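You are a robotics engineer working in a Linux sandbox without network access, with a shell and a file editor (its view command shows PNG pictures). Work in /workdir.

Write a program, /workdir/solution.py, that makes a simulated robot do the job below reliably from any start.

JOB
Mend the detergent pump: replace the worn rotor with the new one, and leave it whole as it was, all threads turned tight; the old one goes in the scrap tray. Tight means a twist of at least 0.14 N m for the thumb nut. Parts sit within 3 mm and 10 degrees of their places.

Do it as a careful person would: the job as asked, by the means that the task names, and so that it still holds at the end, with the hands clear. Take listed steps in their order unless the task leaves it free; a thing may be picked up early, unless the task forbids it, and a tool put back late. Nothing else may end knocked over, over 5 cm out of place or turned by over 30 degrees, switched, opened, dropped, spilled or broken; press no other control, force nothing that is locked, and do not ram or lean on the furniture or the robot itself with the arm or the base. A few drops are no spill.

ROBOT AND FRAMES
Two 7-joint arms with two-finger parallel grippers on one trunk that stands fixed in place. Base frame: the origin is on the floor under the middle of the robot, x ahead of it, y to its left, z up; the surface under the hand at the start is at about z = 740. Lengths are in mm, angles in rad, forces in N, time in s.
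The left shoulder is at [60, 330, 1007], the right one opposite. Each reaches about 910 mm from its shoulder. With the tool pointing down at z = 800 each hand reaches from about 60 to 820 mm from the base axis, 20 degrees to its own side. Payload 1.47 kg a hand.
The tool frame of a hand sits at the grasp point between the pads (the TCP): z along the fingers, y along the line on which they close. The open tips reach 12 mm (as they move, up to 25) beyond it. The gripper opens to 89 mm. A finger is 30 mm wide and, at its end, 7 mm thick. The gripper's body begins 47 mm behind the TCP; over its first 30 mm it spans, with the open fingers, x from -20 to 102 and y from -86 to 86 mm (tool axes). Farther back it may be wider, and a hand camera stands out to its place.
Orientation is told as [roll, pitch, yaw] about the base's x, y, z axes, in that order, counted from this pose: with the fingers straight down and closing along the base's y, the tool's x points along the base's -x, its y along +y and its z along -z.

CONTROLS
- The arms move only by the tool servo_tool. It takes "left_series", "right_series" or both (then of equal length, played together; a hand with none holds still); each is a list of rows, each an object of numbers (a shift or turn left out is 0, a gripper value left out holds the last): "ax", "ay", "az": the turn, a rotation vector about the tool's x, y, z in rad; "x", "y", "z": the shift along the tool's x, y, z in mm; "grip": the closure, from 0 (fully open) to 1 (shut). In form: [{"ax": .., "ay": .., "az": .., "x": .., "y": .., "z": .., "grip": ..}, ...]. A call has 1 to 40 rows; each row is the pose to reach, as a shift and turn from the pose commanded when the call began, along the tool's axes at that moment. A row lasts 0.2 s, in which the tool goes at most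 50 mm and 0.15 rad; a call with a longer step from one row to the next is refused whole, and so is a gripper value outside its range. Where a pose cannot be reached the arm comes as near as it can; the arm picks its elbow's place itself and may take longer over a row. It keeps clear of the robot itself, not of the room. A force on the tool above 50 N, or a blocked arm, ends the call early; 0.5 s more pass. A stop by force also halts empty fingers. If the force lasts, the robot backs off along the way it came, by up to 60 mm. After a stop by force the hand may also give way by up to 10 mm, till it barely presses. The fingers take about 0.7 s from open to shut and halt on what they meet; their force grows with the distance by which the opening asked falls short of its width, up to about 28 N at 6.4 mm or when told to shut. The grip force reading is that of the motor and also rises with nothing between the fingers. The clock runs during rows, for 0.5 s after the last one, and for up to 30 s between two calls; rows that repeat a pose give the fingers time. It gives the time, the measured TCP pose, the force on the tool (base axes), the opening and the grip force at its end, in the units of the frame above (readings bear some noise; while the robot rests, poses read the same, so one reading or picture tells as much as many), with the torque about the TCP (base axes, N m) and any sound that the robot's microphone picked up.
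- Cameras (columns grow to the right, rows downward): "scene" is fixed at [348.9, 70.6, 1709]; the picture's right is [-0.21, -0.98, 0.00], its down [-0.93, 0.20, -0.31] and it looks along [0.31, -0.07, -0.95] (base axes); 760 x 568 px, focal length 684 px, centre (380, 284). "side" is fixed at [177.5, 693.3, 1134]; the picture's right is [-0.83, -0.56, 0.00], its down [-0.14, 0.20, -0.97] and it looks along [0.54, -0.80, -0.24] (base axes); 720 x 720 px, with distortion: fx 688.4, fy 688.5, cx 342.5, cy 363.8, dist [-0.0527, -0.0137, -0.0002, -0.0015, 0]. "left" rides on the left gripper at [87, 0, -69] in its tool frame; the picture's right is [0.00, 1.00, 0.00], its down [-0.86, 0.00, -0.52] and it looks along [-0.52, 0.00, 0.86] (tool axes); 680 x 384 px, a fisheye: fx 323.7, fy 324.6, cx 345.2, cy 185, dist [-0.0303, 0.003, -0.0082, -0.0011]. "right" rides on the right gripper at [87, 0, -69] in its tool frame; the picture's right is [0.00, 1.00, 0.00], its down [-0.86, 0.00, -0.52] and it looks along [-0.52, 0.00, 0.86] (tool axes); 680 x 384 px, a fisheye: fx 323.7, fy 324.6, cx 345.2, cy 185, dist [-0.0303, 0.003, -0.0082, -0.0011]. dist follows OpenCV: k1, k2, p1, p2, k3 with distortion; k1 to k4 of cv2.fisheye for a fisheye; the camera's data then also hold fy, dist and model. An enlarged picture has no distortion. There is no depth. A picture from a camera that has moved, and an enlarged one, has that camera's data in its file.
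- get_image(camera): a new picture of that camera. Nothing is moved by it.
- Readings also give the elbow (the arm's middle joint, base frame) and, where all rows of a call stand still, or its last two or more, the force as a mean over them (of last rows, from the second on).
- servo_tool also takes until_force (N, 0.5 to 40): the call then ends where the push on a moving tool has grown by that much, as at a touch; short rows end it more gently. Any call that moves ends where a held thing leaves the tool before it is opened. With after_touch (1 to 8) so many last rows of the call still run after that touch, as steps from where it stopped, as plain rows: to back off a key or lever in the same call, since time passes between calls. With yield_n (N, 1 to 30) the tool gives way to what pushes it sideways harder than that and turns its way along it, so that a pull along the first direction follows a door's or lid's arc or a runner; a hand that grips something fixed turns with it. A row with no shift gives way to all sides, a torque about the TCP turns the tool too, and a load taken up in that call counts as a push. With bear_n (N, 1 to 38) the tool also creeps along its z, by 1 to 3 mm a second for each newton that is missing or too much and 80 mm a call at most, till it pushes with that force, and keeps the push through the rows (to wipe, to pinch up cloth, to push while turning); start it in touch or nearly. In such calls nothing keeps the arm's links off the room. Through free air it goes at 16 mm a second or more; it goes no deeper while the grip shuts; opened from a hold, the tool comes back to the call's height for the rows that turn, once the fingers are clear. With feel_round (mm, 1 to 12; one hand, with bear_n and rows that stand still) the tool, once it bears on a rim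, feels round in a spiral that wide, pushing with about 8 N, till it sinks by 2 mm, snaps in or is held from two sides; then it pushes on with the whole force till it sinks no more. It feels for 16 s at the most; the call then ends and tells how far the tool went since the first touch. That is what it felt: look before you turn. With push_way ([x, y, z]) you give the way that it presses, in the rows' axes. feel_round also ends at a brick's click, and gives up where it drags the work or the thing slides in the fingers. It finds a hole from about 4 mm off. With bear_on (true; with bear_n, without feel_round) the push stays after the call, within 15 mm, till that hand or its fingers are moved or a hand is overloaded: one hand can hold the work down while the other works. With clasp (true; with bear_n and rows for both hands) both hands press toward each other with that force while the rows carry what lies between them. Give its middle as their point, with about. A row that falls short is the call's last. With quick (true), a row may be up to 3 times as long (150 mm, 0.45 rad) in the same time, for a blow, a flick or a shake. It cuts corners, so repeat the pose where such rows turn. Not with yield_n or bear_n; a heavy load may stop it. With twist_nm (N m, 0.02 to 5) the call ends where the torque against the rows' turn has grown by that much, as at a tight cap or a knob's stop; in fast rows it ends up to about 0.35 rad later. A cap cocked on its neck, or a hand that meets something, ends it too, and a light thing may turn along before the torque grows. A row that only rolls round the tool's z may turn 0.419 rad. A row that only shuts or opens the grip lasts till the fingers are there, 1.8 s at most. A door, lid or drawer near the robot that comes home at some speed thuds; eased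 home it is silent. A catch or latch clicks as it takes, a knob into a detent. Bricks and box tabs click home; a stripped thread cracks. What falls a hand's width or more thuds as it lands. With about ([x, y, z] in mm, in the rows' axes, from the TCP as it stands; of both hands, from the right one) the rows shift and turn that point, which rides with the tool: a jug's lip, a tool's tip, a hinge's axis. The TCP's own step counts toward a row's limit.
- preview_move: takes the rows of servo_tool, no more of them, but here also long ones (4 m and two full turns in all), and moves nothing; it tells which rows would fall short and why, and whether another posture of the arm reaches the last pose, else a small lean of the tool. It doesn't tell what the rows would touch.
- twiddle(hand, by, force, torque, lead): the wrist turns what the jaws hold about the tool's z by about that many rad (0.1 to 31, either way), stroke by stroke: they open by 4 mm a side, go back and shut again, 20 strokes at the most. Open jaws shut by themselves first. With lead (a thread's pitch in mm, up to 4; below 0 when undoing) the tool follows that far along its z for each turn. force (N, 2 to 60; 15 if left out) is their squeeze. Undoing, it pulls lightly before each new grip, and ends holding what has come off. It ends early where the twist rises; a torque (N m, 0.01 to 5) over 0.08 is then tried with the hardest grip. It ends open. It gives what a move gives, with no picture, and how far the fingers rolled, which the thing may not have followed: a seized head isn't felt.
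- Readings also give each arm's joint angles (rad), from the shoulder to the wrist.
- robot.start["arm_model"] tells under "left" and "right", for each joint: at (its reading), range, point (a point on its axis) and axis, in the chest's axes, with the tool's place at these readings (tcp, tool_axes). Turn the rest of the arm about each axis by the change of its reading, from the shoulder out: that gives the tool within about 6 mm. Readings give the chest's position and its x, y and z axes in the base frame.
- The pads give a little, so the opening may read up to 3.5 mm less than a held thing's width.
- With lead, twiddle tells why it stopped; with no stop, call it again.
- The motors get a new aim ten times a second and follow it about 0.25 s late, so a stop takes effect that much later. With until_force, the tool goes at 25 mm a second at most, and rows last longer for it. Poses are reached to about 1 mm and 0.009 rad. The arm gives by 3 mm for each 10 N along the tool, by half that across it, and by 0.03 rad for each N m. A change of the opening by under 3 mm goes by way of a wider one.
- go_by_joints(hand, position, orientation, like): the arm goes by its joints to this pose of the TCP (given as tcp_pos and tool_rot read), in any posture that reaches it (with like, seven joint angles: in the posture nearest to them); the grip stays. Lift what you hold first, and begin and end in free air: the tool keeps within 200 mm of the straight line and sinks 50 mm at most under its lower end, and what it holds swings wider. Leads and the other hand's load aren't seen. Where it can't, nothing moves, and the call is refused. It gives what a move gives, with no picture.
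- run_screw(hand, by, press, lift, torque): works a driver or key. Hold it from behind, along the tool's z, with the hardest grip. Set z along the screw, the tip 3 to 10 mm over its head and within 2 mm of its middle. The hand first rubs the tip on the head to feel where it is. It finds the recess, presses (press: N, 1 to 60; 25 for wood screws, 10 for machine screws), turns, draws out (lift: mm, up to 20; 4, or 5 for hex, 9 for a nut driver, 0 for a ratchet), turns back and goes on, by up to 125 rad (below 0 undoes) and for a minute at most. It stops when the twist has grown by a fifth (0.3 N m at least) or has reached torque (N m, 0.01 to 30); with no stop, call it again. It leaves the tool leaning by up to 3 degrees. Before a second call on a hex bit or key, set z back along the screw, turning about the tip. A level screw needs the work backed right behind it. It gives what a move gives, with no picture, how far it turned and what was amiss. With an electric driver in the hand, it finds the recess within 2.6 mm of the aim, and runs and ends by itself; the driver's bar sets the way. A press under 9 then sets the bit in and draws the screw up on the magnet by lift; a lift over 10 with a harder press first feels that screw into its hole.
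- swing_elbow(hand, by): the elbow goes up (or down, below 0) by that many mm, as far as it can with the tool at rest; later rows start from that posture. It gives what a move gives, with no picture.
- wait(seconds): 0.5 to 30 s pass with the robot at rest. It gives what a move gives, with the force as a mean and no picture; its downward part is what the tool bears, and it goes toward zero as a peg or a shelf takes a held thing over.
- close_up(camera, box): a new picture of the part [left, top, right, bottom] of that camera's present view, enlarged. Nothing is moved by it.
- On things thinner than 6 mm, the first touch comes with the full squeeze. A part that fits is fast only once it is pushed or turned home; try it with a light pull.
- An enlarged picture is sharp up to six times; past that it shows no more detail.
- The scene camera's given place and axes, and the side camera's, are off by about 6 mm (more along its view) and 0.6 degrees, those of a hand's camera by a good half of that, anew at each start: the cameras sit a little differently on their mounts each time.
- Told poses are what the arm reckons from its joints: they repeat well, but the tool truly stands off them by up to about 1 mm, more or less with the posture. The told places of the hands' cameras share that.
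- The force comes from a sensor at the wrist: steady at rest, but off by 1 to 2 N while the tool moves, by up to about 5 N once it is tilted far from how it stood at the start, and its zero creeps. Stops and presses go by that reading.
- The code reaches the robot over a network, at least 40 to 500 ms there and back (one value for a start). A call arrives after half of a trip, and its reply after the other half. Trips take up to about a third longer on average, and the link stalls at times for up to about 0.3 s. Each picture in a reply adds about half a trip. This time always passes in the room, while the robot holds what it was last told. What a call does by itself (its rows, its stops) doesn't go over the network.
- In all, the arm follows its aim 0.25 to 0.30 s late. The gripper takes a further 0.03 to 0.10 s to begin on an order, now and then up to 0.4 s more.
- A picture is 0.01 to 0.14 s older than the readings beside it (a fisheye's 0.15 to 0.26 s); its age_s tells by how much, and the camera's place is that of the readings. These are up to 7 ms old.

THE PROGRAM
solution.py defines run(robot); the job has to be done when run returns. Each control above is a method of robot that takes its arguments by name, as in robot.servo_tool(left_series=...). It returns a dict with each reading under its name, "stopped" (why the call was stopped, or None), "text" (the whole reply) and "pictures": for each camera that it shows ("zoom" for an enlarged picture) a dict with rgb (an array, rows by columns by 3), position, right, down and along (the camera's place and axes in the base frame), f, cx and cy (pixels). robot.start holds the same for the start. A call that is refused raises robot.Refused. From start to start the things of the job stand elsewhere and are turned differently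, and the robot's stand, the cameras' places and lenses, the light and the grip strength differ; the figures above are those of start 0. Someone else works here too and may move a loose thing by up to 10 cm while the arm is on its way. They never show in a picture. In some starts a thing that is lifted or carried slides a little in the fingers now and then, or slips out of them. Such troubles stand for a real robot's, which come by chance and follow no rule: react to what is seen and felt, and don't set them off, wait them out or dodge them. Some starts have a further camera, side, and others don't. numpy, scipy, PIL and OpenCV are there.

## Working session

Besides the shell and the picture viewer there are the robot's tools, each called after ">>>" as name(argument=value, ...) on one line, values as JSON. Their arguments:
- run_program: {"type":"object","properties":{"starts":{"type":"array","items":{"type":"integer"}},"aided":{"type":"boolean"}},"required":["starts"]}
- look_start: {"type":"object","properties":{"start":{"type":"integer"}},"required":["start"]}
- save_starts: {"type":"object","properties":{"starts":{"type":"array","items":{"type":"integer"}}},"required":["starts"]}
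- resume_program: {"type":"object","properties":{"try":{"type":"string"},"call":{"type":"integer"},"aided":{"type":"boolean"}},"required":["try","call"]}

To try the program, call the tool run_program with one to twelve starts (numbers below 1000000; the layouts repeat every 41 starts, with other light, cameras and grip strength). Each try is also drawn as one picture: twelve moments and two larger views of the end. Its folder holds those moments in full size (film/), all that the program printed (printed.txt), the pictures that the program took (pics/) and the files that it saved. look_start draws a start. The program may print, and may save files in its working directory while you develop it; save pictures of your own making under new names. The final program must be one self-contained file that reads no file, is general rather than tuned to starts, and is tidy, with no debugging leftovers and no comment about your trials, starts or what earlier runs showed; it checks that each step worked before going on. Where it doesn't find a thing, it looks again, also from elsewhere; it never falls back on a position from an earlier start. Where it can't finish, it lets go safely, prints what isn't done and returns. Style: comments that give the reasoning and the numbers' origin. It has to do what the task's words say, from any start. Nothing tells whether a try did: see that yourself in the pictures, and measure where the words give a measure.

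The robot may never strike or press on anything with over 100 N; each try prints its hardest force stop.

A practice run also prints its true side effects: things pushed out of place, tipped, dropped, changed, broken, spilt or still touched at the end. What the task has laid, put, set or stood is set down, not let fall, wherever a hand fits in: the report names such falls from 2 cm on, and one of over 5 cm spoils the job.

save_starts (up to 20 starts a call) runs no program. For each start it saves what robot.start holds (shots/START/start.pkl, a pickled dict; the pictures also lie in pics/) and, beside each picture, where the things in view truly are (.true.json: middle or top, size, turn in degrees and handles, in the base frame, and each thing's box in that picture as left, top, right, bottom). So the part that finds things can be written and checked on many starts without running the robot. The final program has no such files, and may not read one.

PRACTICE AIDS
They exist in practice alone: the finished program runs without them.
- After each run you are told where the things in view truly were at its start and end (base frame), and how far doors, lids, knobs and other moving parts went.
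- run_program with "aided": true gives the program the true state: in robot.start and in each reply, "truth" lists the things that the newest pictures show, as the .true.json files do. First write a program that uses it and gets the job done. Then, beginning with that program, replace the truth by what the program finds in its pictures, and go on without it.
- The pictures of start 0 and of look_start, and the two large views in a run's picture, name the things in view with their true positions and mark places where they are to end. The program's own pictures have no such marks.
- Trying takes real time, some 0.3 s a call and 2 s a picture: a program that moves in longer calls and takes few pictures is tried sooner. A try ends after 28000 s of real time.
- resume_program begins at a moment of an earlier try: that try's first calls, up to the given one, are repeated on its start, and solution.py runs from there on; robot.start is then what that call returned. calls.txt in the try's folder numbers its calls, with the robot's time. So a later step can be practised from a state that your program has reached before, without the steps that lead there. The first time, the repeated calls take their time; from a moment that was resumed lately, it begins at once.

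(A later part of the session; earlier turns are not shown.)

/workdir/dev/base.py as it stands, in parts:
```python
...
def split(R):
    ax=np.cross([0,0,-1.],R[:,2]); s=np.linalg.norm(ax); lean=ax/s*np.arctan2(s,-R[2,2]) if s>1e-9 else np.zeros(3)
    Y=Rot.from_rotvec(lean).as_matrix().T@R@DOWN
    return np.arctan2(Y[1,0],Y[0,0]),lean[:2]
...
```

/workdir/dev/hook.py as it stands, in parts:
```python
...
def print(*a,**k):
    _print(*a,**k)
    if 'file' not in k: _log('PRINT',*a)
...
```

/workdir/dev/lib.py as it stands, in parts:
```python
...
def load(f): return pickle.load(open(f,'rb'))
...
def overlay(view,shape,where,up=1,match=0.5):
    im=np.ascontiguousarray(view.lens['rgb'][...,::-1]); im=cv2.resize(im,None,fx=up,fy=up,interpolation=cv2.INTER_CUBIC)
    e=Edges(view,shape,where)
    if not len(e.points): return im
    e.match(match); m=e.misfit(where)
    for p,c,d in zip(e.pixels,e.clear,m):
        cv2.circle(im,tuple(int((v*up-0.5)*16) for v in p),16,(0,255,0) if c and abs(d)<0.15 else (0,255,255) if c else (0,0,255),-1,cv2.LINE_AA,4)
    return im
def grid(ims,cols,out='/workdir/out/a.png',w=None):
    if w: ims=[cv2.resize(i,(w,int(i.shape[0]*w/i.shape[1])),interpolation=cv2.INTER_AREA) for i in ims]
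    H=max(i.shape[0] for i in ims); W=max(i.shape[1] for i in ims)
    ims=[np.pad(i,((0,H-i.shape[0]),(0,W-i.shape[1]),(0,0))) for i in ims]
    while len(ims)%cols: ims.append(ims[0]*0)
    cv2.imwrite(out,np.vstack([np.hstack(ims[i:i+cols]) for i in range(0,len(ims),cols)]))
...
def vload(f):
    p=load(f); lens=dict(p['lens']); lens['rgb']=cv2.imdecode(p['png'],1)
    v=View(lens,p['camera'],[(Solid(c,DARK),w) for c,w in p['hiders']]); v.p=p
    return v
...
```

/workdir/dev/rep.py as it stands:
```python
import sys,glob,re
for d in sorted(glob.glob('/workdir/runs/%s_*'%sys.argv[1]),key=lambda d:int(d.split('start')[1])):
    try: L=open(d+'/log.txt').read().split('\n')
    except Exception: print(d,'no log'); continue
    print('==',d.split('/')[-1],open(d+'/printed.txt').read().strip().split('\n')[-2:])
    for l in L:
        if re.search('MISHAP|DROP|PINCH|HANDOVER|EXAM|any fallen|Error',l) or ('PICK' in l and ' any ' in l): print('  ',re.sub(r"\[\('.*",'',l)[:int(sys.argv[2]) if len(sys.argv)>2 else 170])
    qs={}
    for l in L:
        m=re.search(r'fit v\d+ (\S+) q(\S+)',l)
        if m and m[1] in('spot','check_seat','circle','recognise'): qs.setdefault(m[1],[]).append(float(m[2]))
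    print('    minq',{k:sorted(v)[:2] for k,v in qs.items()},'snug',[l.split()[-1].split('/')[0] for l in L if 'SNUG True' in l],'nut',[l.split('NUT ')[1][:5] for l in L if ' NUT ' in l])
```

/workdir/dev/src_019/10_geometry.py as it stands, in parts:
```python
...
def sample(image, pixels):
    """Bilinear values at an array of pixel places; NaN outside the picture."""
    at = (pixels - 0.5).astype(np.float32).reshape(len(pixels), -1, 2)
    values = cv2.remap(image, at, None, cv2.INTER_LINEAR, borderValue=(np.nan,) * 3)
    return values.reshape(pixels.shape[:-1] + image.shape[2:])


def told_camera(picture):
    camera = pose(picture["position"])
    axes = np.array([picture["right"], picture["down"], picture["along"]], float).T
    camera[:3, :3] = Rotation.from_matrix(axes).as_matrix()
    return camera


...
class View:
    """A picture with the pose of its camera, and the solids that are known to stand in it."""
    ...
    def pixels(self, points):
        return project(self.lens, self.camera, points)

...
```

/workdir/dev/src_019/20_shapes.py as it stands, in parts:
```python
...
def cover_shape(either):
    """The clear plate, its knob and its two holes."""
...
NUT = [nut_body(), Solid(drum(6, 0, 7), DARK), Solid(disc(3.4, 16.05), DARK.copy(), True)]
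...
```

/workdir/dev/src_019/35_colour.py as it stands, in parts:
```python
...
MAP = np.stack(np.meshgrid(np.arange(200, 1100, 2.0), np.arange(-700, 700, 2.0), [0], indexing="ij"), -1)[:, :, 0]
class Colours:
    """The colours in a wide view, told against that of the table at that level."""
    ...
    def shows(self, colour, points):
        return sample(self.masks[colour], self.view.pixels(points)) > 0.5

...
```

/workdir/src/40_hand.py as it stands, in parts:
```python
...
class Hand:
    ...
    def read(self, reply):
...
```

```bash
cd /workdir; python dev/rep.py 020 190 | grep -v minq | awk '{k=$0; sub(/^ *[0-9.]+ c[0-9]+ /,"",k); if (k!=p) print; p=k}'
```

```text
== 020_start82 ['The pump is mended.', 't 752.9 views 49']
    246.9 c125 DROP at row 2 of 22
    252.7 c127 MISHAP the worn rotor slipped out of the fingers 
    275.2 c146 EXAM e014 worn rotor [630.91 160.61 739.7 ] [623.4  95.7 792.6] y-131.5 t18.0 | T [624.0, 100.0] z785.0 y-131.0 t18
    275.2 c146 PICK left worn rotor any fallen [623.4  95.7 792.6] y-131.5 t18.0 (array([626.46, 107.12, 831.44,   1.68,  -0.29,   0.08]), 40, 'slant -0.01')
    375.1 c195 DROP at row 8 of 15
    379.5 c197 MISHAP the cover slipped out of the fingers 
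    405.0 c216 EXAM e029 cover [615.54  30.31 739.7 ] [521.6 109.  748.9] y68.9 t13.3 | T [524.0, 108.0] z740.0 y-111.0 t13
    432.8 c218 PICK right cover any fallen [521.6 109.  748.9] y68.9 t13.3 (array([527.86, 106.58, 780.06,   5.16,   0.07,   0.19]), 54, 'slant -0.03')
    588.4 c303 DROP at row 10 of 11
    592.5 c305 MISHAP the thumb nut slipped out of the fingers 
    611.8 c324 EXAM e043 thumb nut [605.75 103.08 739.7 ] [620.2  61.9 808.1] y-0.0 t1.2 | T [620.0, 62.0] z808.0 y-171.0 t0
    611.8 c324 PICK left thumb nut any fallen [620.2  61.9 808.1] y-0.0 t1.2 (array([620.01,  61.9 , 835.92,   5.16,   0.  ,   0.  ]), 45.2, 'slant 0.00')
== 020_start83 ['Stopped, as too many tries failed. Not done: fit and tighten the second nut; draw the hands back.', 't 1006.7 views 63']
    230.4 c110 DROP at row 5 of 13
    234.7 c112 MISHAP the cover slipped out of the fingers 
    262.3 c131 EXAM e012 cover [592.14 155.88 739.6 ] [590.9 155.8 740.9] y37.4 t0.2 | T [591.0, 156.0] z740.0 y-143.0 t0
    312.6 c151 PICK right new rotor any  [ 762.9 -147.5  739.6] y39.9 t0.0 (array([ 761.38, -148.85,  778.6 ,    3.59,    0.06,   -0.08]), 40, 'slant 0.10')
    362.3 c180 DROP at row 10 of 13
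    367.1 c182 MISHAP the new rotor slipped out of the fingers 
    388.1 c201 EXAM e028 new rotor [640.33  28.63 739.6 ] [637.1  60.7 798.4] y-89.6 t0.1 | T [637.0, 61.0] z798.0 y90.0 t0
    415.9 c203 PICK right new rotor any fallen [637.1  60.7 798.4] y-89.6 t0.1 (array([637.13,  60.67, 837.53,   4.13,   0.  ,   0.  ]), 40, 'slant -0.00')
    598.5 c302 DROP at row 11 of 12
    603.1 c304 MISHAP the thumb nut slipped out of the fingers 
    614.6 c315 EXAM e045 thumb nut [662.86  45.75 739.6 ] False False
    634.4 c331 EXAM e047 thumb nut [714.71  11.76 739.6 ] False False
    670.6 c347 EXAM e049 thumb nut [735.86  66.29 739.6 ] False False
    706.7 c363 EXAM e051 thumb nut [689.68  97.81 739.6 ] False False
    749.0 c381 EXAM e053 thumb nut [860.06 -73.28 739.6 ] [860.4 -63.6 750.1] y5.7 t89.5 | T [861.0, -72.0] z736.0 y-175.0 t90
    749.0 c381 MISHAP neither hand can grip the thumb nut where it lies 
    796.0 c401 EXAM e055 thumb nut [860.85 -74.45 739.6 ] [860.4 -63.5 750.5] y6.1 t90.4 | T [861.0, -72.0] z736.0 y-175.0 t90
    796.0 c401 MISHAP neither hand can grip the thumb nut where it lies 
    842.1 c421 EXAM e057 thumb nut [860.85 -74.45 739.6 ] [860.3 -63.5 750.5] y5.8 t90.1 | T [861.0, -72.0] z736.0 y-175.0 t90
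    842.1 c421 MISHAP neither hand can grip the thumb nut where it lies 
    888.2 c441 EXAM e059 thumb nut [860.85 -74.45 739.6 ] [860.5 -63.6 749.9] y5.2 t90.4 | T [861.0, -72.0] z736.0 y-175.0 t90
    888.2 c441 MISHAP neither hand can grip the thumb nut where it lies 
    935.4 c461 EXAM e061 thumb nut [860.85 -74.45 739.6 ] [860.4 -63.5 750.1] y5.6 t89.6 | T [861.0, -72.0] z736.0 y-175.0 t90
    935.4 c461 MISHAP neither hand can grip the thumb nut where it lies 
    980.9 c481 EXAM e063 thumb nut [860.85 -74.45 739.6 ] [860.4 -63.2 750.1] y5.4 t89.4 | T [861.0, -72.0] z736.0 y-175.0 t90
    980.9 c481 MISHAP neither hand can grip the thumb nut where it lies 
== 020_start84 ['Stopped, as too many tries failed. Not done: fit the cover; fit and tighten the first nut; fit and tighten the second nut; draw the hands back.', 't 1209.0 views 98']
    112.7 c54 MISHAP the thumb nut is stuck 
    291.6 c141 MISHAP the worn rotor is not where it was 
    353.6 c169 EXAM e020 worn rotor [438.37 619.95 740.1 ] False False
    401.3 c188 EXAM e022 worn rotor [798.46 -27.41 740.1 ] [792.7 -24.6 744. ] y154.2 t0.5 | T [794.0, -24.0] z744.0 y154.0 t0
    430.4 c194 DROP at row 11 of 12
    435.3 c196 MISHAP the new rotor slipped out of the fingers 
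    457.7 c215 EXAM e026 new rotor [678.56 188.49 740.1 ] [669.4 209.5 785.8] y91.1 t0.1 | T [670.0, 210.0] z786.0 y-89.0 t0
    457.7 c215 PICK left new rotor any fallen [669.4 209.5 785.8] y91.1 t0.1 (array([669.35, 209.51, 826.  ,   4.93,   0.  ,   0.  ]), 30, 'slant 0.00')
    532.7 c245 DROP at row 11 of 16
    537.6 c247 MISHAP the cover slipped out of the fingers 
    564.7 c266 EXAM e035 cover [685.72 229.48 740.1 ] [585.  221.1 740.7] y90.4 t0.2 | T [586.0, 221.0] z740.0 y-90.0 t0
    592.0 c271 MISHAP the cover is not where it was 
    667.1 c305 EXAM e044 cover [689.08 209.45 740.1 ] [585.6 220.5 741.1] y90.4 t0.3 | T [586.0, 221.0] z740.0 y-90.0 t0
    706.2 c310 MISHAP the cover is not where it was 
    746.5 c336 EXAM e052 cover [689.22 212.96 740.1 ] [585.5 220.4 741.1] y90.5 t0.3 | T [586.0, 221.0] z740.0 y-90.0 t0
    784.9 c341 MISHAP the cover is not where it was 
    858.0 c375 EXAM e061 cover [689.26 213.18 740.1 ] False False
    986.6 c416 MISHAP the cover is not where it was 
   1082.1 c460 EXAM e085 cover [689.33 209.43 740.1 ] False False
   1190.6 c496 PICK left cover any  [669.6 135.  740.1] y56.0 t0.0 (array([668.87, 125.01, 772.  ,   1.83,  -0.  ,   0.  ]), 44, 'slant 0.00')
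   1201.9 c499 MISHAP the cover is not where it was 
== 020_start85 ['The pump is mended.', 't 847.2 views 51']
    124.5 c57 DROP at row 0 of 20
    130.5 c59 MISHAP the thumb nut slipped out of the fingers 
    157.5 c78 EXAM e009 thumb nut [663.03 279.31 740.  ] [620.8 308.5 808.6] y166.8 t1.1 | T [620.0, 308.0] z808.0 y-28.0 t0
    157.5 c78 PICK left thumb nut any fallen [620.8 308.5 808.6] y166.8 t1.1 (array([620.56, 308.41, 836.43,   4.76,   0.  ,   0.  ]), 45.2, 'slant -0.01')
    362.7 c164 MISHAP the new rotor is not where it was 
    367.2 c168 PICK left new rotor any  [677.5 -37.3 740. ] y167.6 t0.0 (array([675.54, -36.85, 779.  ,   3.46,  -0.02,  -0.1 ]), 40, 'slant 0.10')
    401.6 c187 DROP at row 7 of 12
    406.1 c189 MISHAP the new rotor slipped out of the fingers 
    431.5 c208 EXAM e027 new rotor [591.09 296.07 740.  ] [588.7 306.9 786.6] y-97.8 t0.2 | T [588.0, 307.0] z786.0 y82.0 t0
    431.5 c208 PICK left new rotor any fallen [588.7 306.9 786.6] y-97.8 t0.2 (array([583.93, 310.5 , 825.7 ,   5.66,   0.  ,   0.  ]), 40, 'slant 0.00')
    511.8 c238 DROP at row 9 of 16
    516.9 c240 MISHAP the cover slipped out of the fingers 
    547.8 c259 EXAM e036 cover [640.96 240.04 740.  ] [542.  256.9 750.4] y90.2 t13.4 | T [544.0, 257.0] z740.0 y-90.0 t14
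    547.8 c259 PICK left cover any fallen [542.  256.9 750.4] y90.2 t13.4 (array([548.73, 257.11, 783.2 ,   3.32,  -0.01,   0.2 ]), 54, 'slant 0.03')
== 020_start86 ['Stopped, as too many tries failed. Not done: fit the cover; fit and tighten the first nut; fit and tighten the second nut; draw the hands back.', 't 811.5 views 60']
    218.6 c99 DROP at row 11 of 21
    224.6 c101 MISHAP the thumb nut slipped out of the fingers 
    249.1 c120 EXAM e011 thumb nut [551.5  174.22 738.7 ] [550.6 174.2 740. ] y-0.0 t0.5 | T [550.0, 173.0] z740.0 y-79.0 t0
    249.1 c120 PICK left thumb nut any  [550.6 174.2 738.7] y-0.0 t0.0 (array([540.57, 168.37, 770.69,   0.85,   0.05,  -0.09]), 45.2, 'slant -0.10')
    287.1 c129 MISHAP the thumb nut slipped out of the fingers 
    310.7 c148 EXAM e015 thumb nut [569.28 177.58 738.7 ] [559.4 180.3 750.8] y75.7 t92.0 | T [567.0, 177.0] z736.0 y-101.0 t90
    338.6 c151 PINCH thumb nut left 20.5 [559.4 180.3 750.8] y75.7 t92.0
    375.6 c176 EXAM e018 thumb nut [507.9  181.83 738.7 ] [500.  175.3 750.5] y132.7 t89.2 | T [506.0, 179.0] z736.0 y-48.0 t90
    375.6 c176 PICK left thumb nut any fallen [500.  175.3 750.5] y132.7 t89.2 (array([512.53, 186.8 , 767.48,   4.19,   0.  ,  -0.  ]), 45.2, 'slant 1.56')
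    450.5 c206 DROP at row 5 of 13
    454.9 c208 MISHAP the worn rotor slipped out of the fingers 
    479.0 c227 EXAM e023 worn rotor [609.17  53.53 738.7 ] [605.1  66.  748.1] y22.4 t90.1 | T [610.0, 52.0] z740.0 y-158.0 t89
    514.8 c230 PINCH worn rotor left 43.5 [605.1  66.  748.1] y22.4 t90.1
    553.0 c255 EXAM e026 worn rotor [439.92 292.67 738.7 ] [442.3 304.4 748.2] y170.4 t88.7 | T [440.0, 291.0] z740.0 y170.0 t89
    553.0 c255 PICK left worn rotor any fallen [442.3 304.4 748.2] y170.4 t88.7 (array([437.2 , 274.08, 767.91,   1.55,   0.1 ,  -0.02]), 40, 'slant 1.45')
    659.2 c303 DROP at row 7 of 13
    663.6 c305 MISHAP the cover slipped out of the fingers 
    701.1 c326 EXAM e041 cover [639.56 190.9  738.7 ] [537.7 170.9 740.3] y88.9 t0.1 | T [538.0, 170.0] z740.0 y-91.0 t0
    723.9 c331 MISHAP the cover is not where it was 
== 020_start87 ['The pump is mended.', 't 1457.1 views 69']
    114.9 c58 DROP at row 10 of 21
    120.6 c60 MISHAP the thumb nut slipped out of the fingers 
    142.6 c79 EXAM e009 thumb nut [504.81 228.69 739.9 ] [505.9 226.4 757.7] y-0.0 t177.5 | T [505.0, 226.0] z740.0 y76.0 t180
    163.1 c81 PICK right thumb nut any fallen [505.9 226.4 757.7] y-0.0 t177.5 (array([498.12, 225.9 , 767.57,   5.38,   0.  ,  -0.1 ]), 45.2, 'slant 3.03')
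    216.9 c111 EXAM e012 thumb nut [437.39 178.17 739.9 ] [431.6 171.3 751.1] y146.4 t90.2 | T [436.0, 178.0] z736.0 y-34.0 t90
    216.9 c111 PICK left thumb nut any fallen [431.6 171.3 751.1] y146.4 t90.2 (array([441.87, 186.87, 772.32,   4.49,  -0.08,   0.06]), 45.2, 'slant 1.47')
    417.7 c203 DROP at row 11 of 16
    422.4 c205 MISHAP the new rotor slipped out of the fingers 
    443.9 c224 EXAM e025 new rotor [729.71 109.43 739.9 ] [735.8 120.  749. ] y160.2 t88.2 | T [731.0, 108.0] z740.0 y-20.0 t89
    443.9 c224 PICK left new rotor any fallen [735.8 120.  749. ] y160.2 t88.2 (array([725.39,  91.08, 768.85,   1.57,   0.09,  -0.03]), 40, 'slant 1.44')
    522.7 c256 DROP at row 11 of 13
    527.8 c258 MISHAP the cover slipped out of the fingers 
    589.5 c285 EXAM e035 cover [622.14 202.22 739.9 ] False False
    673.4 c309 EXAM e038 cover [566.14 130.22 739.9 ] False False
    753.9 c336 EXAM e041 cover [578.14 258.22 739.9 ] False False
    899.0 c384 EXAM e044 cover [630.14 326.22 739.9 ] False False
    938.1 c389 MISHAP the cover was not found 
    991.9 c417 EXAM e047 cover [598.14 198.22 739.9 ] False False
   1053.6 c441 EXAM e050 cover [578.14 258.22 739.9 ] False False
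   1107.3 c459 EXAM e052 cover [526.14 142.22 739.9 ] [427.3 210.  763.1] y92.7 t179.8 | T [427.0, 210.0] z740.0 y-88.0 t180
   1150.8 c464 PINCH cover left 71.8 [427.3 210.  763.1] y92.7 t179.8
   1176.5 c474 HANDOVER left -> right 30.0
   1198.8 c484 MISHAP the cover is not where it was 
== 020_start88 ['The pump is mended.', 't 787.9 views 43']
    210.8 c98 DROP at row 4 of 23
    217.1 c100 MISHAP the thumb nut slipped out of the fingers 
    247.6 c122 EXAM e011 thumb nut [589.09 122.67 739.4 ] [551.3 104.8 801.8] y139.5 t0.4 | T [551.0, 104.0] z802.0 y-37.0 t0
    247.6 c122 PICK left thumb nut any fallen [551.3 104.8 801.8] y139.5 t0.4 (array([548.68,  95.24, 831.1 ,   1.75,  -0.  ,   0.  ]), 45.2, 'slant -0.00')
    307.6 c141 DROP at row 5 of 15
    312.4 c143 MISHAP the cover slipped out of the fingers 
    341.2 c162 EXAM e014 cover [451.47  95.92 739.4 ] [486.5 162.5 750.4] y90.0 t16.0 | T [490.0, 162.0] z740.0 y-90.0 t16
    372.4 c164 PICK right cover any fallen [486.5 162.5 750.4] y90.0 t16.0 (array([495.63, 162.57, 780.98,   5.44,  -0.  ,   0.3 ]), 54, 'slant 0.02')
    439.5 c201 DROP at row 9 of 14
    444.0 c203 MISHAP the new rotor slipped out of the fingers 
    466.5 c222 EXAM e024 new rotor [515.67 -20.81 739.4 ] [530.5 -20.9 748. ] y97.4 t88.7 | T [518.0, -23.0] z740.0 y97.0 t89
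    466.5 c222 PICK left new rotor any fallen [530.5 -20.9 748. ] y97.4 t88.7 (array([500.07, -24.81, 767.65,   0.81,   0.01,  -0.1 ]), 40, 'slant 1.45')
== 020_start89 ['Stopped, as too many tries failed. Not done: fit and tighten the second nut; draw the hands back.', 't 686.6 views 59']
    219.6 c109 DROP at row 5 of 15
    224.2 c111 MISHAP the cover slipped out of the fingers 
    251.7 c130 EXAM e012 cover [400.19 184.03 739.5 ] [487.2 166.9 740.7] y89.3 t0.3 | T [487.0, 167.0] z740.0 y-91.0 t0
    324.7 c156 DROP at row 15 of 17
    330.0 c158 MISHAP the new rotor slipped out of the fingers 
    350.6 c177 EXAM e021 new rotor [579.98 185.14 739.5 ] [570.6 209.7 786.1] y-90.7 t0.3 | T [570.0, 210.0] z786.0 y-91.0 t0
    350.6 c177 PICK left new rotor any fallen [570.6 209.7 786.1] y-90.7 t0.3 (array([570.5 , 209.76, 825.4 ,   4.93,   0.  ,  -0.  ]), 30, 'slant 0.00')
    447.9 c220 DROP at row 9 of 12
    452.9 c222 MISHAP the thumb nut slipped out of the fingers 
    473.2 c241 EXAM e034 thumb nut [554.22 227.48 739.5 ] [545.6 259.8 802. ] y26.9 t0.3 | T [545.0, 260.0] z802.0 y-83.0 t0
    473.2 c241 PICK left thumb nut any fallen [545.6 259.8 802. ] y26.9 t0.3 (array([541.38, 264.1 , 831.2 ,   5.63,   0.  ,   0.  ]), 45.2, 'slant 0.00')
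    611.0 c307 MISHAP the thumb nut is not where it was 
```

```bash
cd /workdir && awk '$1>600 && $1<640' runs/020_start89/log.txt | cut -c1-200 | head -24; echo; awk '$1>95 && $1<135' runs/020_start84/log.txt | cut -c1-250 | head -40;  echo; awk '$1>270 && $1<295' runs/020_start84/log.txt | cut -c1-200 | head -40
```

```text
 600.1 c297    . l 1  [569.8, 257.9, 830.7] j [-0.37  0.38  0.55  2.03 -0.28  0.8   2.34] w 30.0 F [0.2, 0.4, 0.6] M [-0.05, 0.04, -0.01]  
 601.1 c298    . l 1  [570.2, 257.9, 830.9] j [-0.37  0.38  0.55  2.03 -0.28  0.81  2.34] w 20.8 F [-1.3, -0.7, 1.5] M [-0.06, 0.05, 0.01]  
 602.8 c299    . l 13 {'twist_nm': 0.12} [570.1, 258.0, 830.8] j [-0.62  0.46  0.82  2.02 -0.46  0.84  0.87] w 20.4 F [0.6, 0.7, 0.6] M [-0.21, 0.14, -0.14] stopped in row 6 (left hand): the torque gr
 603.7 c300    . l 1  [570.1, 258.0, 830.8] j [-0.62  0.47  0.83  2.02 -0.46  0.85  0.81] w 20.4 F [0.6, -0.7, 0.4] M [0.14, 0.19, 0.1]  
 604.5 c301    . l 1  [570.1, 258.0, 830.8] j [-0.63  0.47  0.84  2.02 -0.48  0.85  0.74] w 20.4 F [1.7, -0.8, 1.1] M [-0.08, 0.01, 0.23]  
 605.3 c302    . l 1  [570.1, 258.0, 830.8] j [-0.64  0.48  0.85  2.02 -0.48  0.85  0.67] w 20.4 F [0.2, 0.4, 0.9] M [-0.06, 0.0, 0.27]  
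 605.3 c302 SNUG True zero -0.01 j7 0.668 0.11/20.4 0.24/20.4 0.28/20.4
 606.4 c303    . l 1  [570.2, 257.9, 830.8] j [-0.65  0.48  0.85  2.02 -0.48  0.85  0.66] w 29.6 F [0.4, 0.6, 0.7] M [-0.08, 0.06, 0.0]  
 607.8 c304    . l 4  [569.8, 257.8, 854.5] j [-0.67  0.43  0.88  2.   -0.43  0.9   0.62] w 29.6 F [0.2, 0.2, 0.6] M [-0.02, 0.04, 0.0]  
 607.8 c305   fit v040 measure_nut q0.98 [570.2 257.9 801.6] y0.0 t0.0 moved [ 0.03 -0.17  0.1 ]
 607.8 c305   fit v040 measure_nut q0.98 [570.2 257.9 801.6] y0.0 t0.0 moved [ 0.04 -0.17 -1.89]
 607.8 c305   fit v040 measure_nut q0.98 [570.2 257.9 801.6] y0.0 t0.0 moved [ 0.04 -0.17 -3.88]
 607.8 c305   fit v040 measure_nut q0.32 [570.2 258.  805.3] y0.0 t0.0 moved [ 0.05 -0.15 -2.22]
 607.8 c305 NUT 62.10 | T [570.0, 258.0] z802.0 y124.0 t0
 607.8 c305 STEP tighten ['thumb nut']
 607.8 c305 PICK left thumb nut straight  [456.2 180.4 739.5] y-137.6 t0.0 (array([456.23, 180.35, 767.34,   2.72,   0.  ,   0.  ]), 45.2, 'slant -0.00')
 611.0 c306    . l 11  [456.1, 180.7, 810.0] j [-0.84  0.33  1.19  2.39 -0.5   0.69 -0.05] w 45.6 F [0.4, 0.2, 0.8] M [-0.03, 0.07, 0.0]  
 611.0 c307   fit v041 spot q0.00 [452.2 192.4 739.5] y-137.6 t0.0 moved [ 0. -0.  0.]
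 611.0 c307 MISHAP the thumb nut is not where it was [('new rotor', [570.0, 210.0, 799.0], -90.0, 0), ('pump cover', [570.0, 211.0, 809.0], -90.0, 0), ('thumb nut', [570.0, 258.0, 810.0], 124.0, 0), (
 611.0 c307 PRINT the thumb nut is not where it was; trying again
 612.8 c308    . l 5  [455.6, 180.5, 869.4] j [-1.26  0.23  1.64  2.35 -0.32  0.83 -0.18] w 45.6 F [0.3, 0.5, 0.9] M [-0.06, 0.06, 0.0]  
 615.9 c309    . l 12  [321.0, 480.9, 989.9] j [-2.55  0.98  2.34  2.46 -0.64  1.49  0.22] w 45.6 F [0.4, 0.3, 0.4] M [-0.03, 0.06, -0.01]  
 620.2 c310 GO left [-0.52, -0.607, 0.0, 2.515, -0.002, 1.234, -0.419]
 623.1 c311    . l 11  [419.0, 194.3, 930.5] j [-0.04 -0.26  0.38  2.41  0.12  0.98 -0.52] w 88.4 F [0.1, 0.4, 0.8] M [-0.06, 0.02, -0.01]  

  95.8 c47    . l 1  [669.6, 257.2, 834.1] j [-0.05  0.64  0.22  1.56 -0.16  0.97 -2.36] w 21.2 F [-0.3, 0.3, -0.2] M [0.03, 0.03, 0.01]  
  99.3 c48    . l 14  [669.8, 257.1, 835.0] j [ 0.7   0.78 -0.78  1.54  0.6   1.07  2.8 ] w 20.8 F [-0.3, -0.2, 2.1] M [0.01, 0.01, -0.02]  
 103.4 c49    . l 15  [669.0, 257.5, 833.2] j [-0.08  0.64  0.25  1.56 -0.18  0.97 -2.35] w 30.0 F [-0.1, -0.1, -0.2] M [0.01, 0.0, 0.01]  
 104.4 c50    . l 1  [669.4, 257.4, 834.6] j [-0.08  0.64  0.25  1.56 -0.18  0.97 -2.35] w 30.0 F [-0.1, 0.0, -0.2] M [0.0, -0.02, 0.0]  
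 105.5 c51    . l 1  [669.5, 257.4, 834.9] j [-0.08  0.64  0.25  1.56 -0.18  0.97 -2.35] w 21.5 F [-0.1, -0.1, -0.1] M [0.01, -0.03, -0.02]  
 109.4 c52    . l 14  [669.8, 256.9, 835.8] j [ 0.71  0.79 -0.8   1.53  0.62  1.09  2.79] w 21.5 F [0.0, -0.1, 2.8] M [0.01, 0.08, 0.0]  
 110.9 c53    . l 4 {'until_force': 5} [669.8, 256.9, 835.8] j [ 0.71  0.79 -0.8   1.53  0.62  1.08  2.79] w 21.5 F [2.7, -0.4, -3.0] M [0.04, -0.05, 0.02]  
 112.7 c54    . l 5 {'until_force': 14} [669.8, 256.9, 835.8] j [ 0.71  0.79 -0.8   1.53  0.62  1.08  2.79] w 21.5 F [0.5, -0.3, 0.0] M [0.03, -0.03, 0.03] stopped in row 5 (left hand): the force on the tool changed by as much as was asked; the comma
 112.7 c54 MISHAP the thumb nut is stuck [('new rotor', [649.0, 76.0, 753.0], -67.0, 0), ('pump cover', [670.0, 210.0, 809.0], -90.0, 0), ('thumb nut', [670.0, 258.0, 815.0], 27.0, 0), ('thumb nut', [670.0, 162.0, 810.0], -90.0, 0), ('worn rotor', [6
 112.7 c54 PRINT the thumb nut is stuck; trying again
 113.8 c55    . l 1  [669.7, 257.0, 835.7] j [ 0.71  0.79 -0.8   1.53  0.62  1.08  2.79] w 30.5 F [0.1, -0.1, -0.2] M [0.03, 0.02, 0.0]  
 115.3 c56    . l 4  [669.2, 257.4, 870.7] j [ 0.72  0.74 -0.83  1.5   0.58  1.15  2.81] w 30.5 F [-0.2, 0.1, -0.2] M [-0.01, -0.02, -0.01]  
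 120.6 c57    . l 23  [669.1, 257.5, 864.7] j [ 0.37  0.6  -0.32  1.53  0.21  1.04  0.22] w 31.5 F [-0.2, 0.0, 0.0] M [0.0, -0.03, 0.0]  
 125.7 c58    . l 22  [669.4, 257.1, 859.8] j [ 0.02  0.59  0.13  1.54 -0.09  1.02 -2.15] w 31.5 F [0.0, -0.2, -0.1] M [0.03, 0.01, 0.0]  
 125.7 c59   fit v008 measure_nut q0.95 [669.5 257.  808. ] y0.0 t0.0 moved [ 0.12 -0.06  5.91]
 125.7 c59   fit v008 measure_nut q0.99 [669.5 257.  808. ] y0.0 t0.0 moved [ 0.11 -0.06  3.94]
 125.7 c59   fit v008 measure_nut q1.00 [669.5 257.  808. ] y0.0 t0.0 moved [ 0.1  -0.07  1.95]
 125.7 c59   fit v008 measure_nut q1.00 [669.5 257.  808.1] y0.0 t0.0 moved [ 0.1  -0.07 -0.05]
 125.7 c59 NUT 67.95 | T [670.0, 258.0] z807.0 y27.0 t0
 129.3 c60    . l 12 {'until_force': 5} [669.2, 256.8, 836.0] j [ 0.02  0.62  0.13  1.56 -0.09  0.96 -2.15] w 31.5 F [0.3, 0.0, -0.1] M [0.01, 0.04, 0.01]  
 130.6 c61    . l 3  [669.3, 256.2, 836.1] j [-0.08  0.64  0.26  1.56 -0.19  0.98 -2.74] w 30.5 F [-0.1, -0.3, -0.5] M [0.05, -0.01, 0.01]  
 131.5 c62    . l 1  [668.8, 257.7, 836.2] j [-0.09  0.63  0.26  1.56 -0.18  0.98 -2.74] w 30.5 F [-0.1, 0.0, -0.1] M [0.0, -0.01, 0.0]  
 132.6 c63    . l 1  [668.8, 257.5, 836.3] j [-0.09  0.63  0.26  1.56 -0.18  0.98 -2.74] w 20.8 F [0.1, -0.7, 0.1] M [-0.03, -0.02, -0.01]  

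 270.9 c128    . l 1  [669.7, 208.1, 825.7] j [ 0.67  0.76 -0.64  1.51  0.5   1.03  1.49] w 16.0 F [0.0, 0.1, 0.2] M [-0.01, 0.0, 0.01]  
 273.4 c129    . l 9 {'until_force': 14} [669.3, 208.7, 842.8] j [ 0.68  0.74 -0.65  1.5   0.48  1.06  1.5 ] w 16.0 F [0.4, 0.1, -0.3] M [-0.02, 0.07, 0.0]  
 278.2 c130    . l 20  [789.3, -22.0, 822.8] j [ 0.53  1.11 -0.16  0.94  0.2   0.6  -0.09] w 16.0 F [0.3, 0.2, -0.3] M [-0.03, 0.05, -0.05]  
 278.2 c131   fit v014 spot q1.00 [797.1 -25.3 740.1] y55.0 t0.0 moved [-0.29  0.04  0.  ]
 278.2 c131 SPOT scrap tray [797.1 -25.3 740.1] y55.0 t0.0 | T [799.0, -25.0] z740.0 y-125.0 t0
 278.2 c132   fit v015 check_hold q0.93 [806.9 -30.3 788.6] y153.9 t28.9 moved [-0.06  0.16  0.23]
 278.2 c132 HOLD worn rotor [ -0.7  -0.1 -39.3] y-0.1 t0.3 at [806.9 -30.3 788.6] y153.9 t28.9 | T [802.0, -27.0] z777.0 y153.0 t29
 280.4 c133    . l 4  [785.0, -19.7, 823.1] j [ 0.54  1.08 -0.16  1.    0.21  0.58 -0.1 ] w 16.0 F [0.3, 0.3, 0.2] M [-0.02, 0.06, -0.06]  
 283.2 c134    . l 10 {'until_force': 5} [785.0, -19.3, 794.8] j [ 0.55  1.13 -0.18  0.99  0.25  0.54 -0.12] w 16.0 F [0.5, 0.3, 0.0] M [-0.03, 0.09, -0.06]  
 284.7 c135    . l 4  [785.0, -19.3, 795.0] j [ 0.55  1.13 -0.18  0.99  0.25  0.54 -0.12] w 16.0 F [0.3, 0.1, 0.0] M [-0.01, 0.06, -0.04]  
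 287.4 c136    . l 14 {'until_force': 3} [785.3, -19.8, 789.4] j [ 0.55  1.14 -0.18  0.98  0.25  0.53 -0.12] w 16.0 F [0.4, 0.1, 1.1] M [-0.03, 0.1, -0.07] stopped in row 10 (left hand): the force on 
 288.5 c137    . l 1  [785.2, -19.7, 789.3] j [ 0.55  1.14 -0.18  0.98  0.25  0.53 -0.12] w 27.5 F [0.4, 0.4, 0.1] M [-0.05, 0.07, -0.07]  
 290.1 c138    . l 4  [773.6, -14.0, 813.0] j [ 0.56  1.04 -0.17  1.11  0.25  0.52 -0.13] w 27.5 F [0.3, 0.1, 0.3] M [0.0, 0.07, -0.05]  
 291.6 c139    . l 4  [773.8, -14.2, 847.5] j [ 0.56  0.98 -0.18  1.1   0.24  0.58 -0.13] w 27.5 F [0.1, 0.1, 0.0] M [-0.01, 0.03, -0.04]  
 291.6 c140   fit v016 spot q1.00 [797.5 -25.5 740.1] y55.0 t0.0 moved [-0.62 -0.19  0.  ]
 291.6 c140 SPOT scrap tray [797.5 -25.5 740.1] y55.0 t0.0 | T [799.0, -25.0] z740.0 y-125.0 t0
 291.6 c141   fit v017 spot q0.37 [799.5 -28.2 759. ] y153.7 t28.7 moved [-0.35 -0.13 -0.14]
 291.6 c141 MISHAP the worn rotor is not where it was [('new rotor', [649.0, 76.0, 753.0], -67.0, 0), ('pump cover', [440.0, 212.0, 751.0], -134.0, 0), ('thumb nut', [553.0, 260.0, 748.0], -106.0, 0),
 291.6 c141 PRINT the worn rotor is not where it was; trying again
 293.4 c142    . l 1  [773.9, -14.2, 847.4] j [ 0.56  0.98 -0.18  1.1   0.24  0.58 -0.13] w 36.8 F [0.4, 0.1, 0.2] M [-0.01, 0.08, -0.05]  
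 294.9 c143    . l 4  [773.6, -14.1, 869.6] j [ 0.56  0.95 -0.19  1.1   0.23  0.61 -0.12] w 36.8 F [0.4, 0.1, 0.3] M [0.0, 0.09, -0.05]  
```

```bash
cd /workdir && awk '$1>620 && $1<650' runs/020_start89/log.txt | grep -v '   \. ' | cut -c1-200 | head -14; cat > dev/t20.py <<'EOF'
exec(open('/workdir/dev/lib.py').read())
ims=[]
for f in ['runs/020_start89/v042.pkl','runs/020_start89/v043.pkl','runs/020_start84/v036.pkl','runs/020_start84/v037.pkl','runs/020_start86/v042.pkl','runs/020_start86/v043.pkl']:
    v=vload(f); print(f,v.p['by']); sh=NUT if '89' in f else cover_shape(False)
    ims.append(overlay(v,sh,v.p['guess']))
grid(ims,3,w=520)
EOF
python dev/t20.py; grep -A12 'EXAM e035' runs/020_start84/log.txt | cut -c1-170; grep -A12 'EXAM e041' runs/020_start86/log.txt | cut -c1-170
```

```text
 620.2 c310 GO left [-0.52, -0.607, 0.0, 2.515, -0.002, 1.234, -0.419]
 623.1 c313   fit v042 recognise q0.72 [403.8 187.7 738.5] y0.0 t0.0 moved [-0.32  0.01 -0.97]
 623.1 c313 HUNT thumb nut [403.8 187.7 739.5] y0.0 t0.0 | T [403.0, 189.0] z740.0 y-77.0 t180
 623.1 c313 PICK left thumb nut straight  [403.8 187.7 739.5] y0.0 t0.0 (array([403.81, 187.75, 767.34,   1.96,   0.  ,   0.  ]), 45.2, 'slant -0.00')
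 626.4 c315   fit v043 spot q0.75 [403.  185.2 739.5] y0.0 t0.0 moved [0.18 0.44 0.  ]
 626.4 c315 SPOT thumb nut [403.  185.2 739.5] y0.0 t0.0 | T [403.0, 189.0] z740.0 y-77.0 t180
 630.3 c318   fit v044 spot q0.24 [403.2 183.8 739.5] y0.0 t0.0 moved [0.18 0.58 0.  ]
 630.3 c318 MISHAP the thumb nut is not where it was [('new rotor', [570.0, 210.0, 799.0], -90.0, 0), ('pump cover', [570.0, 211.0, 809.0], -90.0, 0), ('thumb nut', [570.0, 258.0, 810.0], 124.0, 0), (
 630.3 c318 PRINT the thumb nut is not where it was; trying again
 634.0 c322   fit v045 recognise q0.71 [402.4 187.5 738.4] y0.0 t0.0 moved [-0.17 -0.26 -1.09]
 634.0 c322 HUNT thumb nut [402.4 187.5 739.5] y0.0 t0.0 | T [403.0, 189.0] z740.0 y-77.0 t180
 634.0 c322 PICK left thumb nut straight  [402.4 187.5 739.5] y0.0 t0.0 (array([402.41, 187.46, 767.34,   1.96,   0.  ,   0.  ]), 45.2, 'slant -0.00')
 636.5 c324   fit v046 spot q0.76 [403.  185.2 739.5] y0.0 t0.0 moved [-0.42 -0.25  0.  ]
 636.5 c324 SPOT thumb nut [403.  185.2 739.5] y0.0 t0.0 | T [403.0, 189.0] z740.0 y-77.0 t180
runs/020_start89/v042.pkl recognise
runs/020_start89/v043.pkl spot
runs/020_start84/v036.pkl spot
runs/020_start84/v037.pkl spot
runs/020_start86/v042.pkl spot
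runs/020_start86/v043.pkl spot
 564.7 c266 EXAM e035 cover [685.72 229.48 740.1 ] [585.  221.1 740.7] y90.4 t0.2 | T [586.0, 221.0] z740.0 y-90.0 t0
 564.7 c266 HUNT cover [585.  221.1 740.1] y90.4 t0.0 | T [586.0, 221.0] z740.0 y-90.0 t0
 564.7 c266 PICK left cover straight  [585.  221.1 740.1] y90.4 t0.0 (array([584.99, 221.1 , 772.  ,   2.57,   0.  ,   0.  ]), 44, 'slant -0.00')
 587.5 c267    . l 25  [584.7, 221.0, 816.5] j [-0.43  0.52  0.7   1.94 -0.44  0.83 -0.27] w 43.5 F [-0.2, 0.1, -0.1] M [-0.01, -0.03, 0.01]  
 587.5 c268   fit v036 spot q0.67 [585.1 221.5 740.1] y90.5 t0.0 moved [0.08 0.35 0.  ]
 587.5 c268 SPOT cover [585.1 221.5 740.1] y90.5 t0.0 | T [586.0, 221.0] z740.0 y-90.0 t0
 589.7 c269    . l 4  [585.4, 221.4, 792.0] j [-0.4   0.57  0.66  1.95 -0.48  0.78 -0.24] w 43.5 F [-0.2, 0.3, -0.1] M [-0.05, -0.02, 0.0]  
 592.0 c270    . l 8 {'until_force': 5} [585.5, 221.3, 772.1] j [-0.4   0.62  0.65  1.95 -0.54  0.76 -0.21] w 43.5 F [-0.3, 0.1, -0.1] M [-0.02, -0.03, 0.01]  
 592.0 c271   fit v037 spot q0.47 [585.5 221.4 740.1] y90.4 t0.0 moved [ 0.4  -0.03  0.  ]
 592.0 c271 MISHAP the cover is not where it was [('new rotor', [670.0, 210.0, 799.0], -90.0, 0), ('pump cover', [586.0, 221.0, 751.0], -90.0, 0), ('thumb nut', [543.0, 2
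 592.0 c271 PRINT the cover is not where it was; trying again
 594.2 c272    . l 6  [585.5, 221.4, 870.4] j [-0.48  0.43  0.76  1.9  -0.36  0.95 -0.32] w 43.5 F [-0.2, 0.1, -0.3] M [-0.01, -0.03, 0.0]  
 596.0 c273    . l 5  [545.9, 229.4, 929.7] j [-0.6   0.18  0.85  2.   -0.16  1.02 -0.45] w 88.8 F [0.0, 0.1, -0.2] M [-0.01, 0.0, 0.01]  
 701.1 c326 EXAM e041 cover [639.56 190.9  738.7 ] [537.7 170.9 740.3] y88.9 t0.1 | T [538.0, 170.0] z740.0 y-91.0 t0
 701.1 c326 HUNT cover [537.7 170.9 738.7] y88.9 t0.0 | T [538.0, 170.0] z740.0 y-91.0 t0
 701.1 c326 PICK left cover straight  [537.7 170.9 738.7] y88.9 t0.0 (array([537.74, 170.85, 770.6 ,   1.35,   0.  ,   0.  ]), 44, 'slant -0.00')
 719.1 c327    . l 8  [537.6, 170.4, 815.5] j [ 0.26  0.33  0.06  2.09 -0.03  0.73 -1.76] w 43.5 F [0.4, 0.4, 0.1] M [-0.06, 0.06, -0.02]  
 719.1 c328   fit v042 spot q0.74 [538.  171.4 738.7] y89.0 t0.0 moved [ 0.3  -0.41  0.  ]
 719.1 c328 SPOT cover [538.  171.4 738.7] y89.0 t0.0 | T [538.0, 170.0] z740.0 y-91.0 t0
 721.5 c329    . l 6  [538.3, 171.2, 790.4] j [ 0.22  0.38  0.1   2.1  -0.06  0.66 -2.01] w 43.5 F [0.5, 0.3, 0.3] M [-0.04, 0.07, -0.02]  
 723.9 c330    . l 8 {'until_force': 5} [538.3, 171.6, 770.3] j [ 0.22  0.42  0.1   2.1  -0.07  0.62 -2.  ] w 43.5 F [0.6, 0.3, 0.2] M [-0.04, 0.08, -0.01]  
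 723.9 c331   fit v043 spot q0.49 [538.2 170.9 738.7] y88.9 t0.0 moved [ 0.17 -0.49  0.  ]
 723.9 c331 MISHAP the cover is not where it was [('new rotor', [620.0, 210.0, 799.0], -90.0, 0), ('pump cover', [538.0, 170.0, 751.0], -91.0, 0), ('thumb nut', [504.0, 2
 723.9 c331 PRINT the cover is not where it was; trying again
 726.2 c332    . l 6  [537.4, 171.6, 869.2] j [ 0.2   0.23  0.13  2.05 -0.04  0.86 -2.02] w 43.5 F [0.5, 0.4, 0.0] M [-0.06, 0.08, -0.02]  
 728.0 c333    . l 5  [500.0, 184.7, 929.0] j [ 0.18  0.02  0.14  2.13 -0.    0.99 -2.05] w 88.8 F [0.6, 0.5, 0.0] M [-0.09, 0.07, -0.02]  
```

View /workdir/out/a.png

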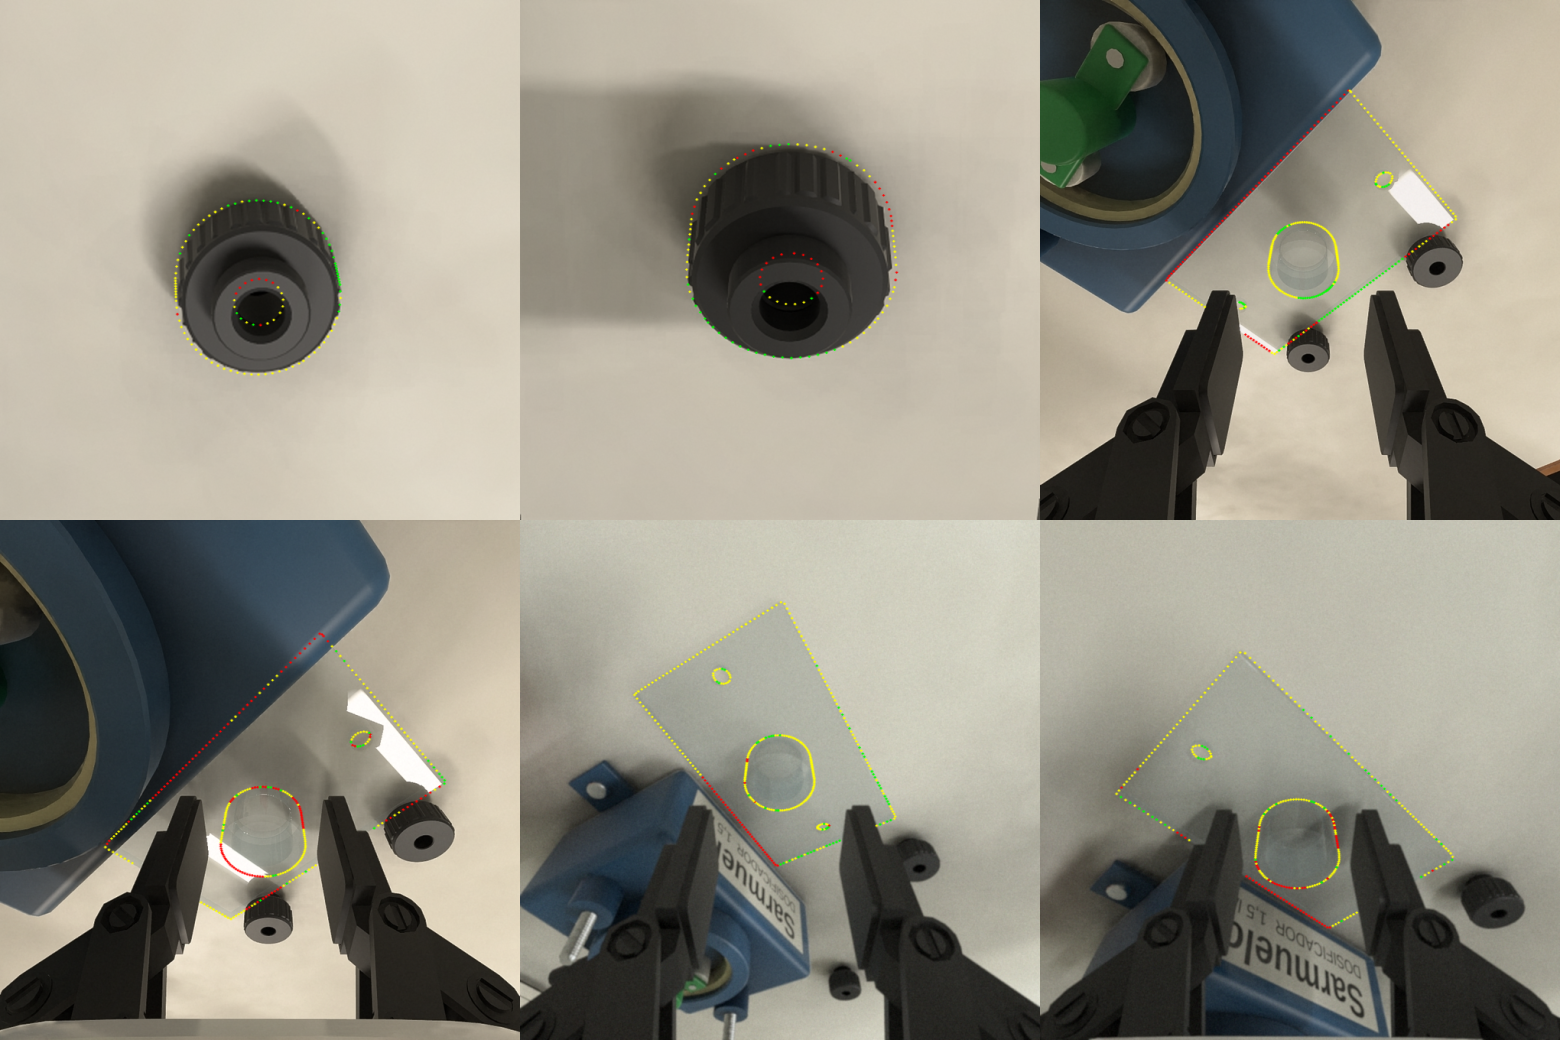

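```bash
cd /workdir && awk '$1>249 && $1<290' runs/020_start86/log.txt | cut -c1-200 | head -20; cat > dev/t21.py <<'EOF'
exec(open('/workdir/dev/lib.py').read())
ims=[]
for s in sorted(glob.glob('shots/*/start.pkl'),key=lambda f:int(f.split('/')[1]))[:20:3][:6]:
    st=load(s); lens=st['pictures']['scene']; v=View(lens,told_camera(lens)); c=Colours(v,740)
    bare=ndimage.binary_closing(c.shows('bare',MAP+[0,0,740])); d=2*ndimage.distance_transform_edt(bare)
    im=np.nan_to_num(sample(lens['rgb'].astype(np.float32),v.pixels(MAP+[0,0,740]))).astype(np.uint8)[...,::-1].copy()
    im[(d>20)&(d<24)]=(0,255,0); ims.append(im[::-1,::-1])
grid(ims,3,w=560)
EOF
python dev/t21.py
```

```text
 249.1 c119    . l 6  [550.8, 174.1, 860.6] j [ 1.16  0.44 -0.93  2.    0.44  0.92  1.93] w 69.7 F [0.3, 0.4, 0.1] M [-0.06, 0.06, 0.0]  
 249.1 c120 EXAM e011 thumb nut [551.5  174.22 738.7 ] [550.6 174.2 740. ] y-0.0 t0.5 | T [550.0, 173.0] z740.0 y-79.0 t0
 249.1 c120 HUNT thumb nut [550.6 174.2 738.7] y-0.0 t0.0 | T [550.0, 173.0] z740.0 y-79.0 t0
 249.1 c120 PICK left thumb nut any  [550.6 174.2 738.7] y-0.0 t0.0 (array([540.57, 168.37, 770.69,   0.85,   0.05,  -0.09]), 45.2, 'slant -0.10')
 272.5 c121    . l 23  [544.5, 171.2, 830.3] j [ 0.75  0.32 -0.43  2.1   0.13  0.72 -0.63] w 44.8 F [0.3, 0.4, 0.1] M [-0.06, 0.06, -0.01]  
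 276.5 c122    . l 16  [540.8, 168.6, 810.9] j [ 0.52  0.32 -0.18  2.15 -0.03  0.62 -2.23] w 44.8 F [0.2, 0.4, 0.0] M [-0.07, 0.04, 0.0]  
 276.5 c123   fit v012 spot q0.93 [550.8 174.4 738.7] y-0.0 t0.0 moved [0.21 0.2  0.  ]
 276.5 c123 SPOT thumb nut [550.8 174.4 738.7] y-0.0 t0.0 | T [550.0, 173.0] z740.0 y-79.0 t0
 279.1 c124    . l 4  [540.8, 168.5, 785.4] j [ 0.51  0.37 -0.17  2.16 -0.03  0.55 -2.23] w 44.8 F [0.4, 0.2, -0.1] M [-0.03, 0.08, 0.0]  
 281.2 c125    . l 7 {'until_force': 5} [540.7, 168.5, 770.1] j [ 0.51  0.41 -0.16  2.16 -0.02  0.52 -2.23] w 44.8 F [0.3, 0.3, 0.1] M [-0.05, 0.06, 0.0]  
 281.2 c126   fit v013 spot q0.77 [550.9 174.3 738.7] y-0.0 t0.0 moved [ 0.03 -0.15  0.  ]
 281.2 c126 SPOT thumb nut [550.9 174.3 738.7] y-0.0 t0.0 | T [550.0, 173.0] z740.0 y-79.0 t0
 283.7 c127    . l 1  [540.8, 168.4, 770.4] j [ 0.51  0.41 -0.16  2.16 -0.02  0.52 -2.23] w 20.8 F [0.2, 0.3, 0.0] M [-0.06, 0.04, 0.0]  
 284.9 c128    . l 2 {'until_force': 14} [540.7, 168.1, 775.1] j [ 0.51  0.4  -0.16  2.16 -0.03  0.53 -2.23] w 20.8 F [0.2, 0.3, -0.2] M [-0.04, 0.04, -0.02]  
 287.1 c129    . l 15  [526.6, 168.5, 805.9] j [ 0.62  0.32 -0.27  2.16  0.    0.65 -1.8 ] w 0.0 F [-0.3, -0.2, -0.2] M [0.01, -0.03, 0.01] stopped in row 8 (left hand): the held thing left the tool; 
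 287.1 c129 MISHAP the thumb nut slipped out of the fingers [('new rotor', [517.0, 8.0, 753.0], -82.0, 0), ('pump cover', [620.0, 210.0, 809.0], -90.0, 0), ('thumb nut', [504.0, 258.0, 748.0], -139.0,
 287.1 c129 PRINT the thumb nut slipped out of the fingers; trying again
 288.9 c130    . l 5  [527.4, 168.6, 869.9] j [ 0.62  0.19 -0.27  2.12 -0.04  0.82 -1.78] w 0.0 F [0.2, 0.4, -0.1] M [-0.06, 0.04, -0.01]  
```

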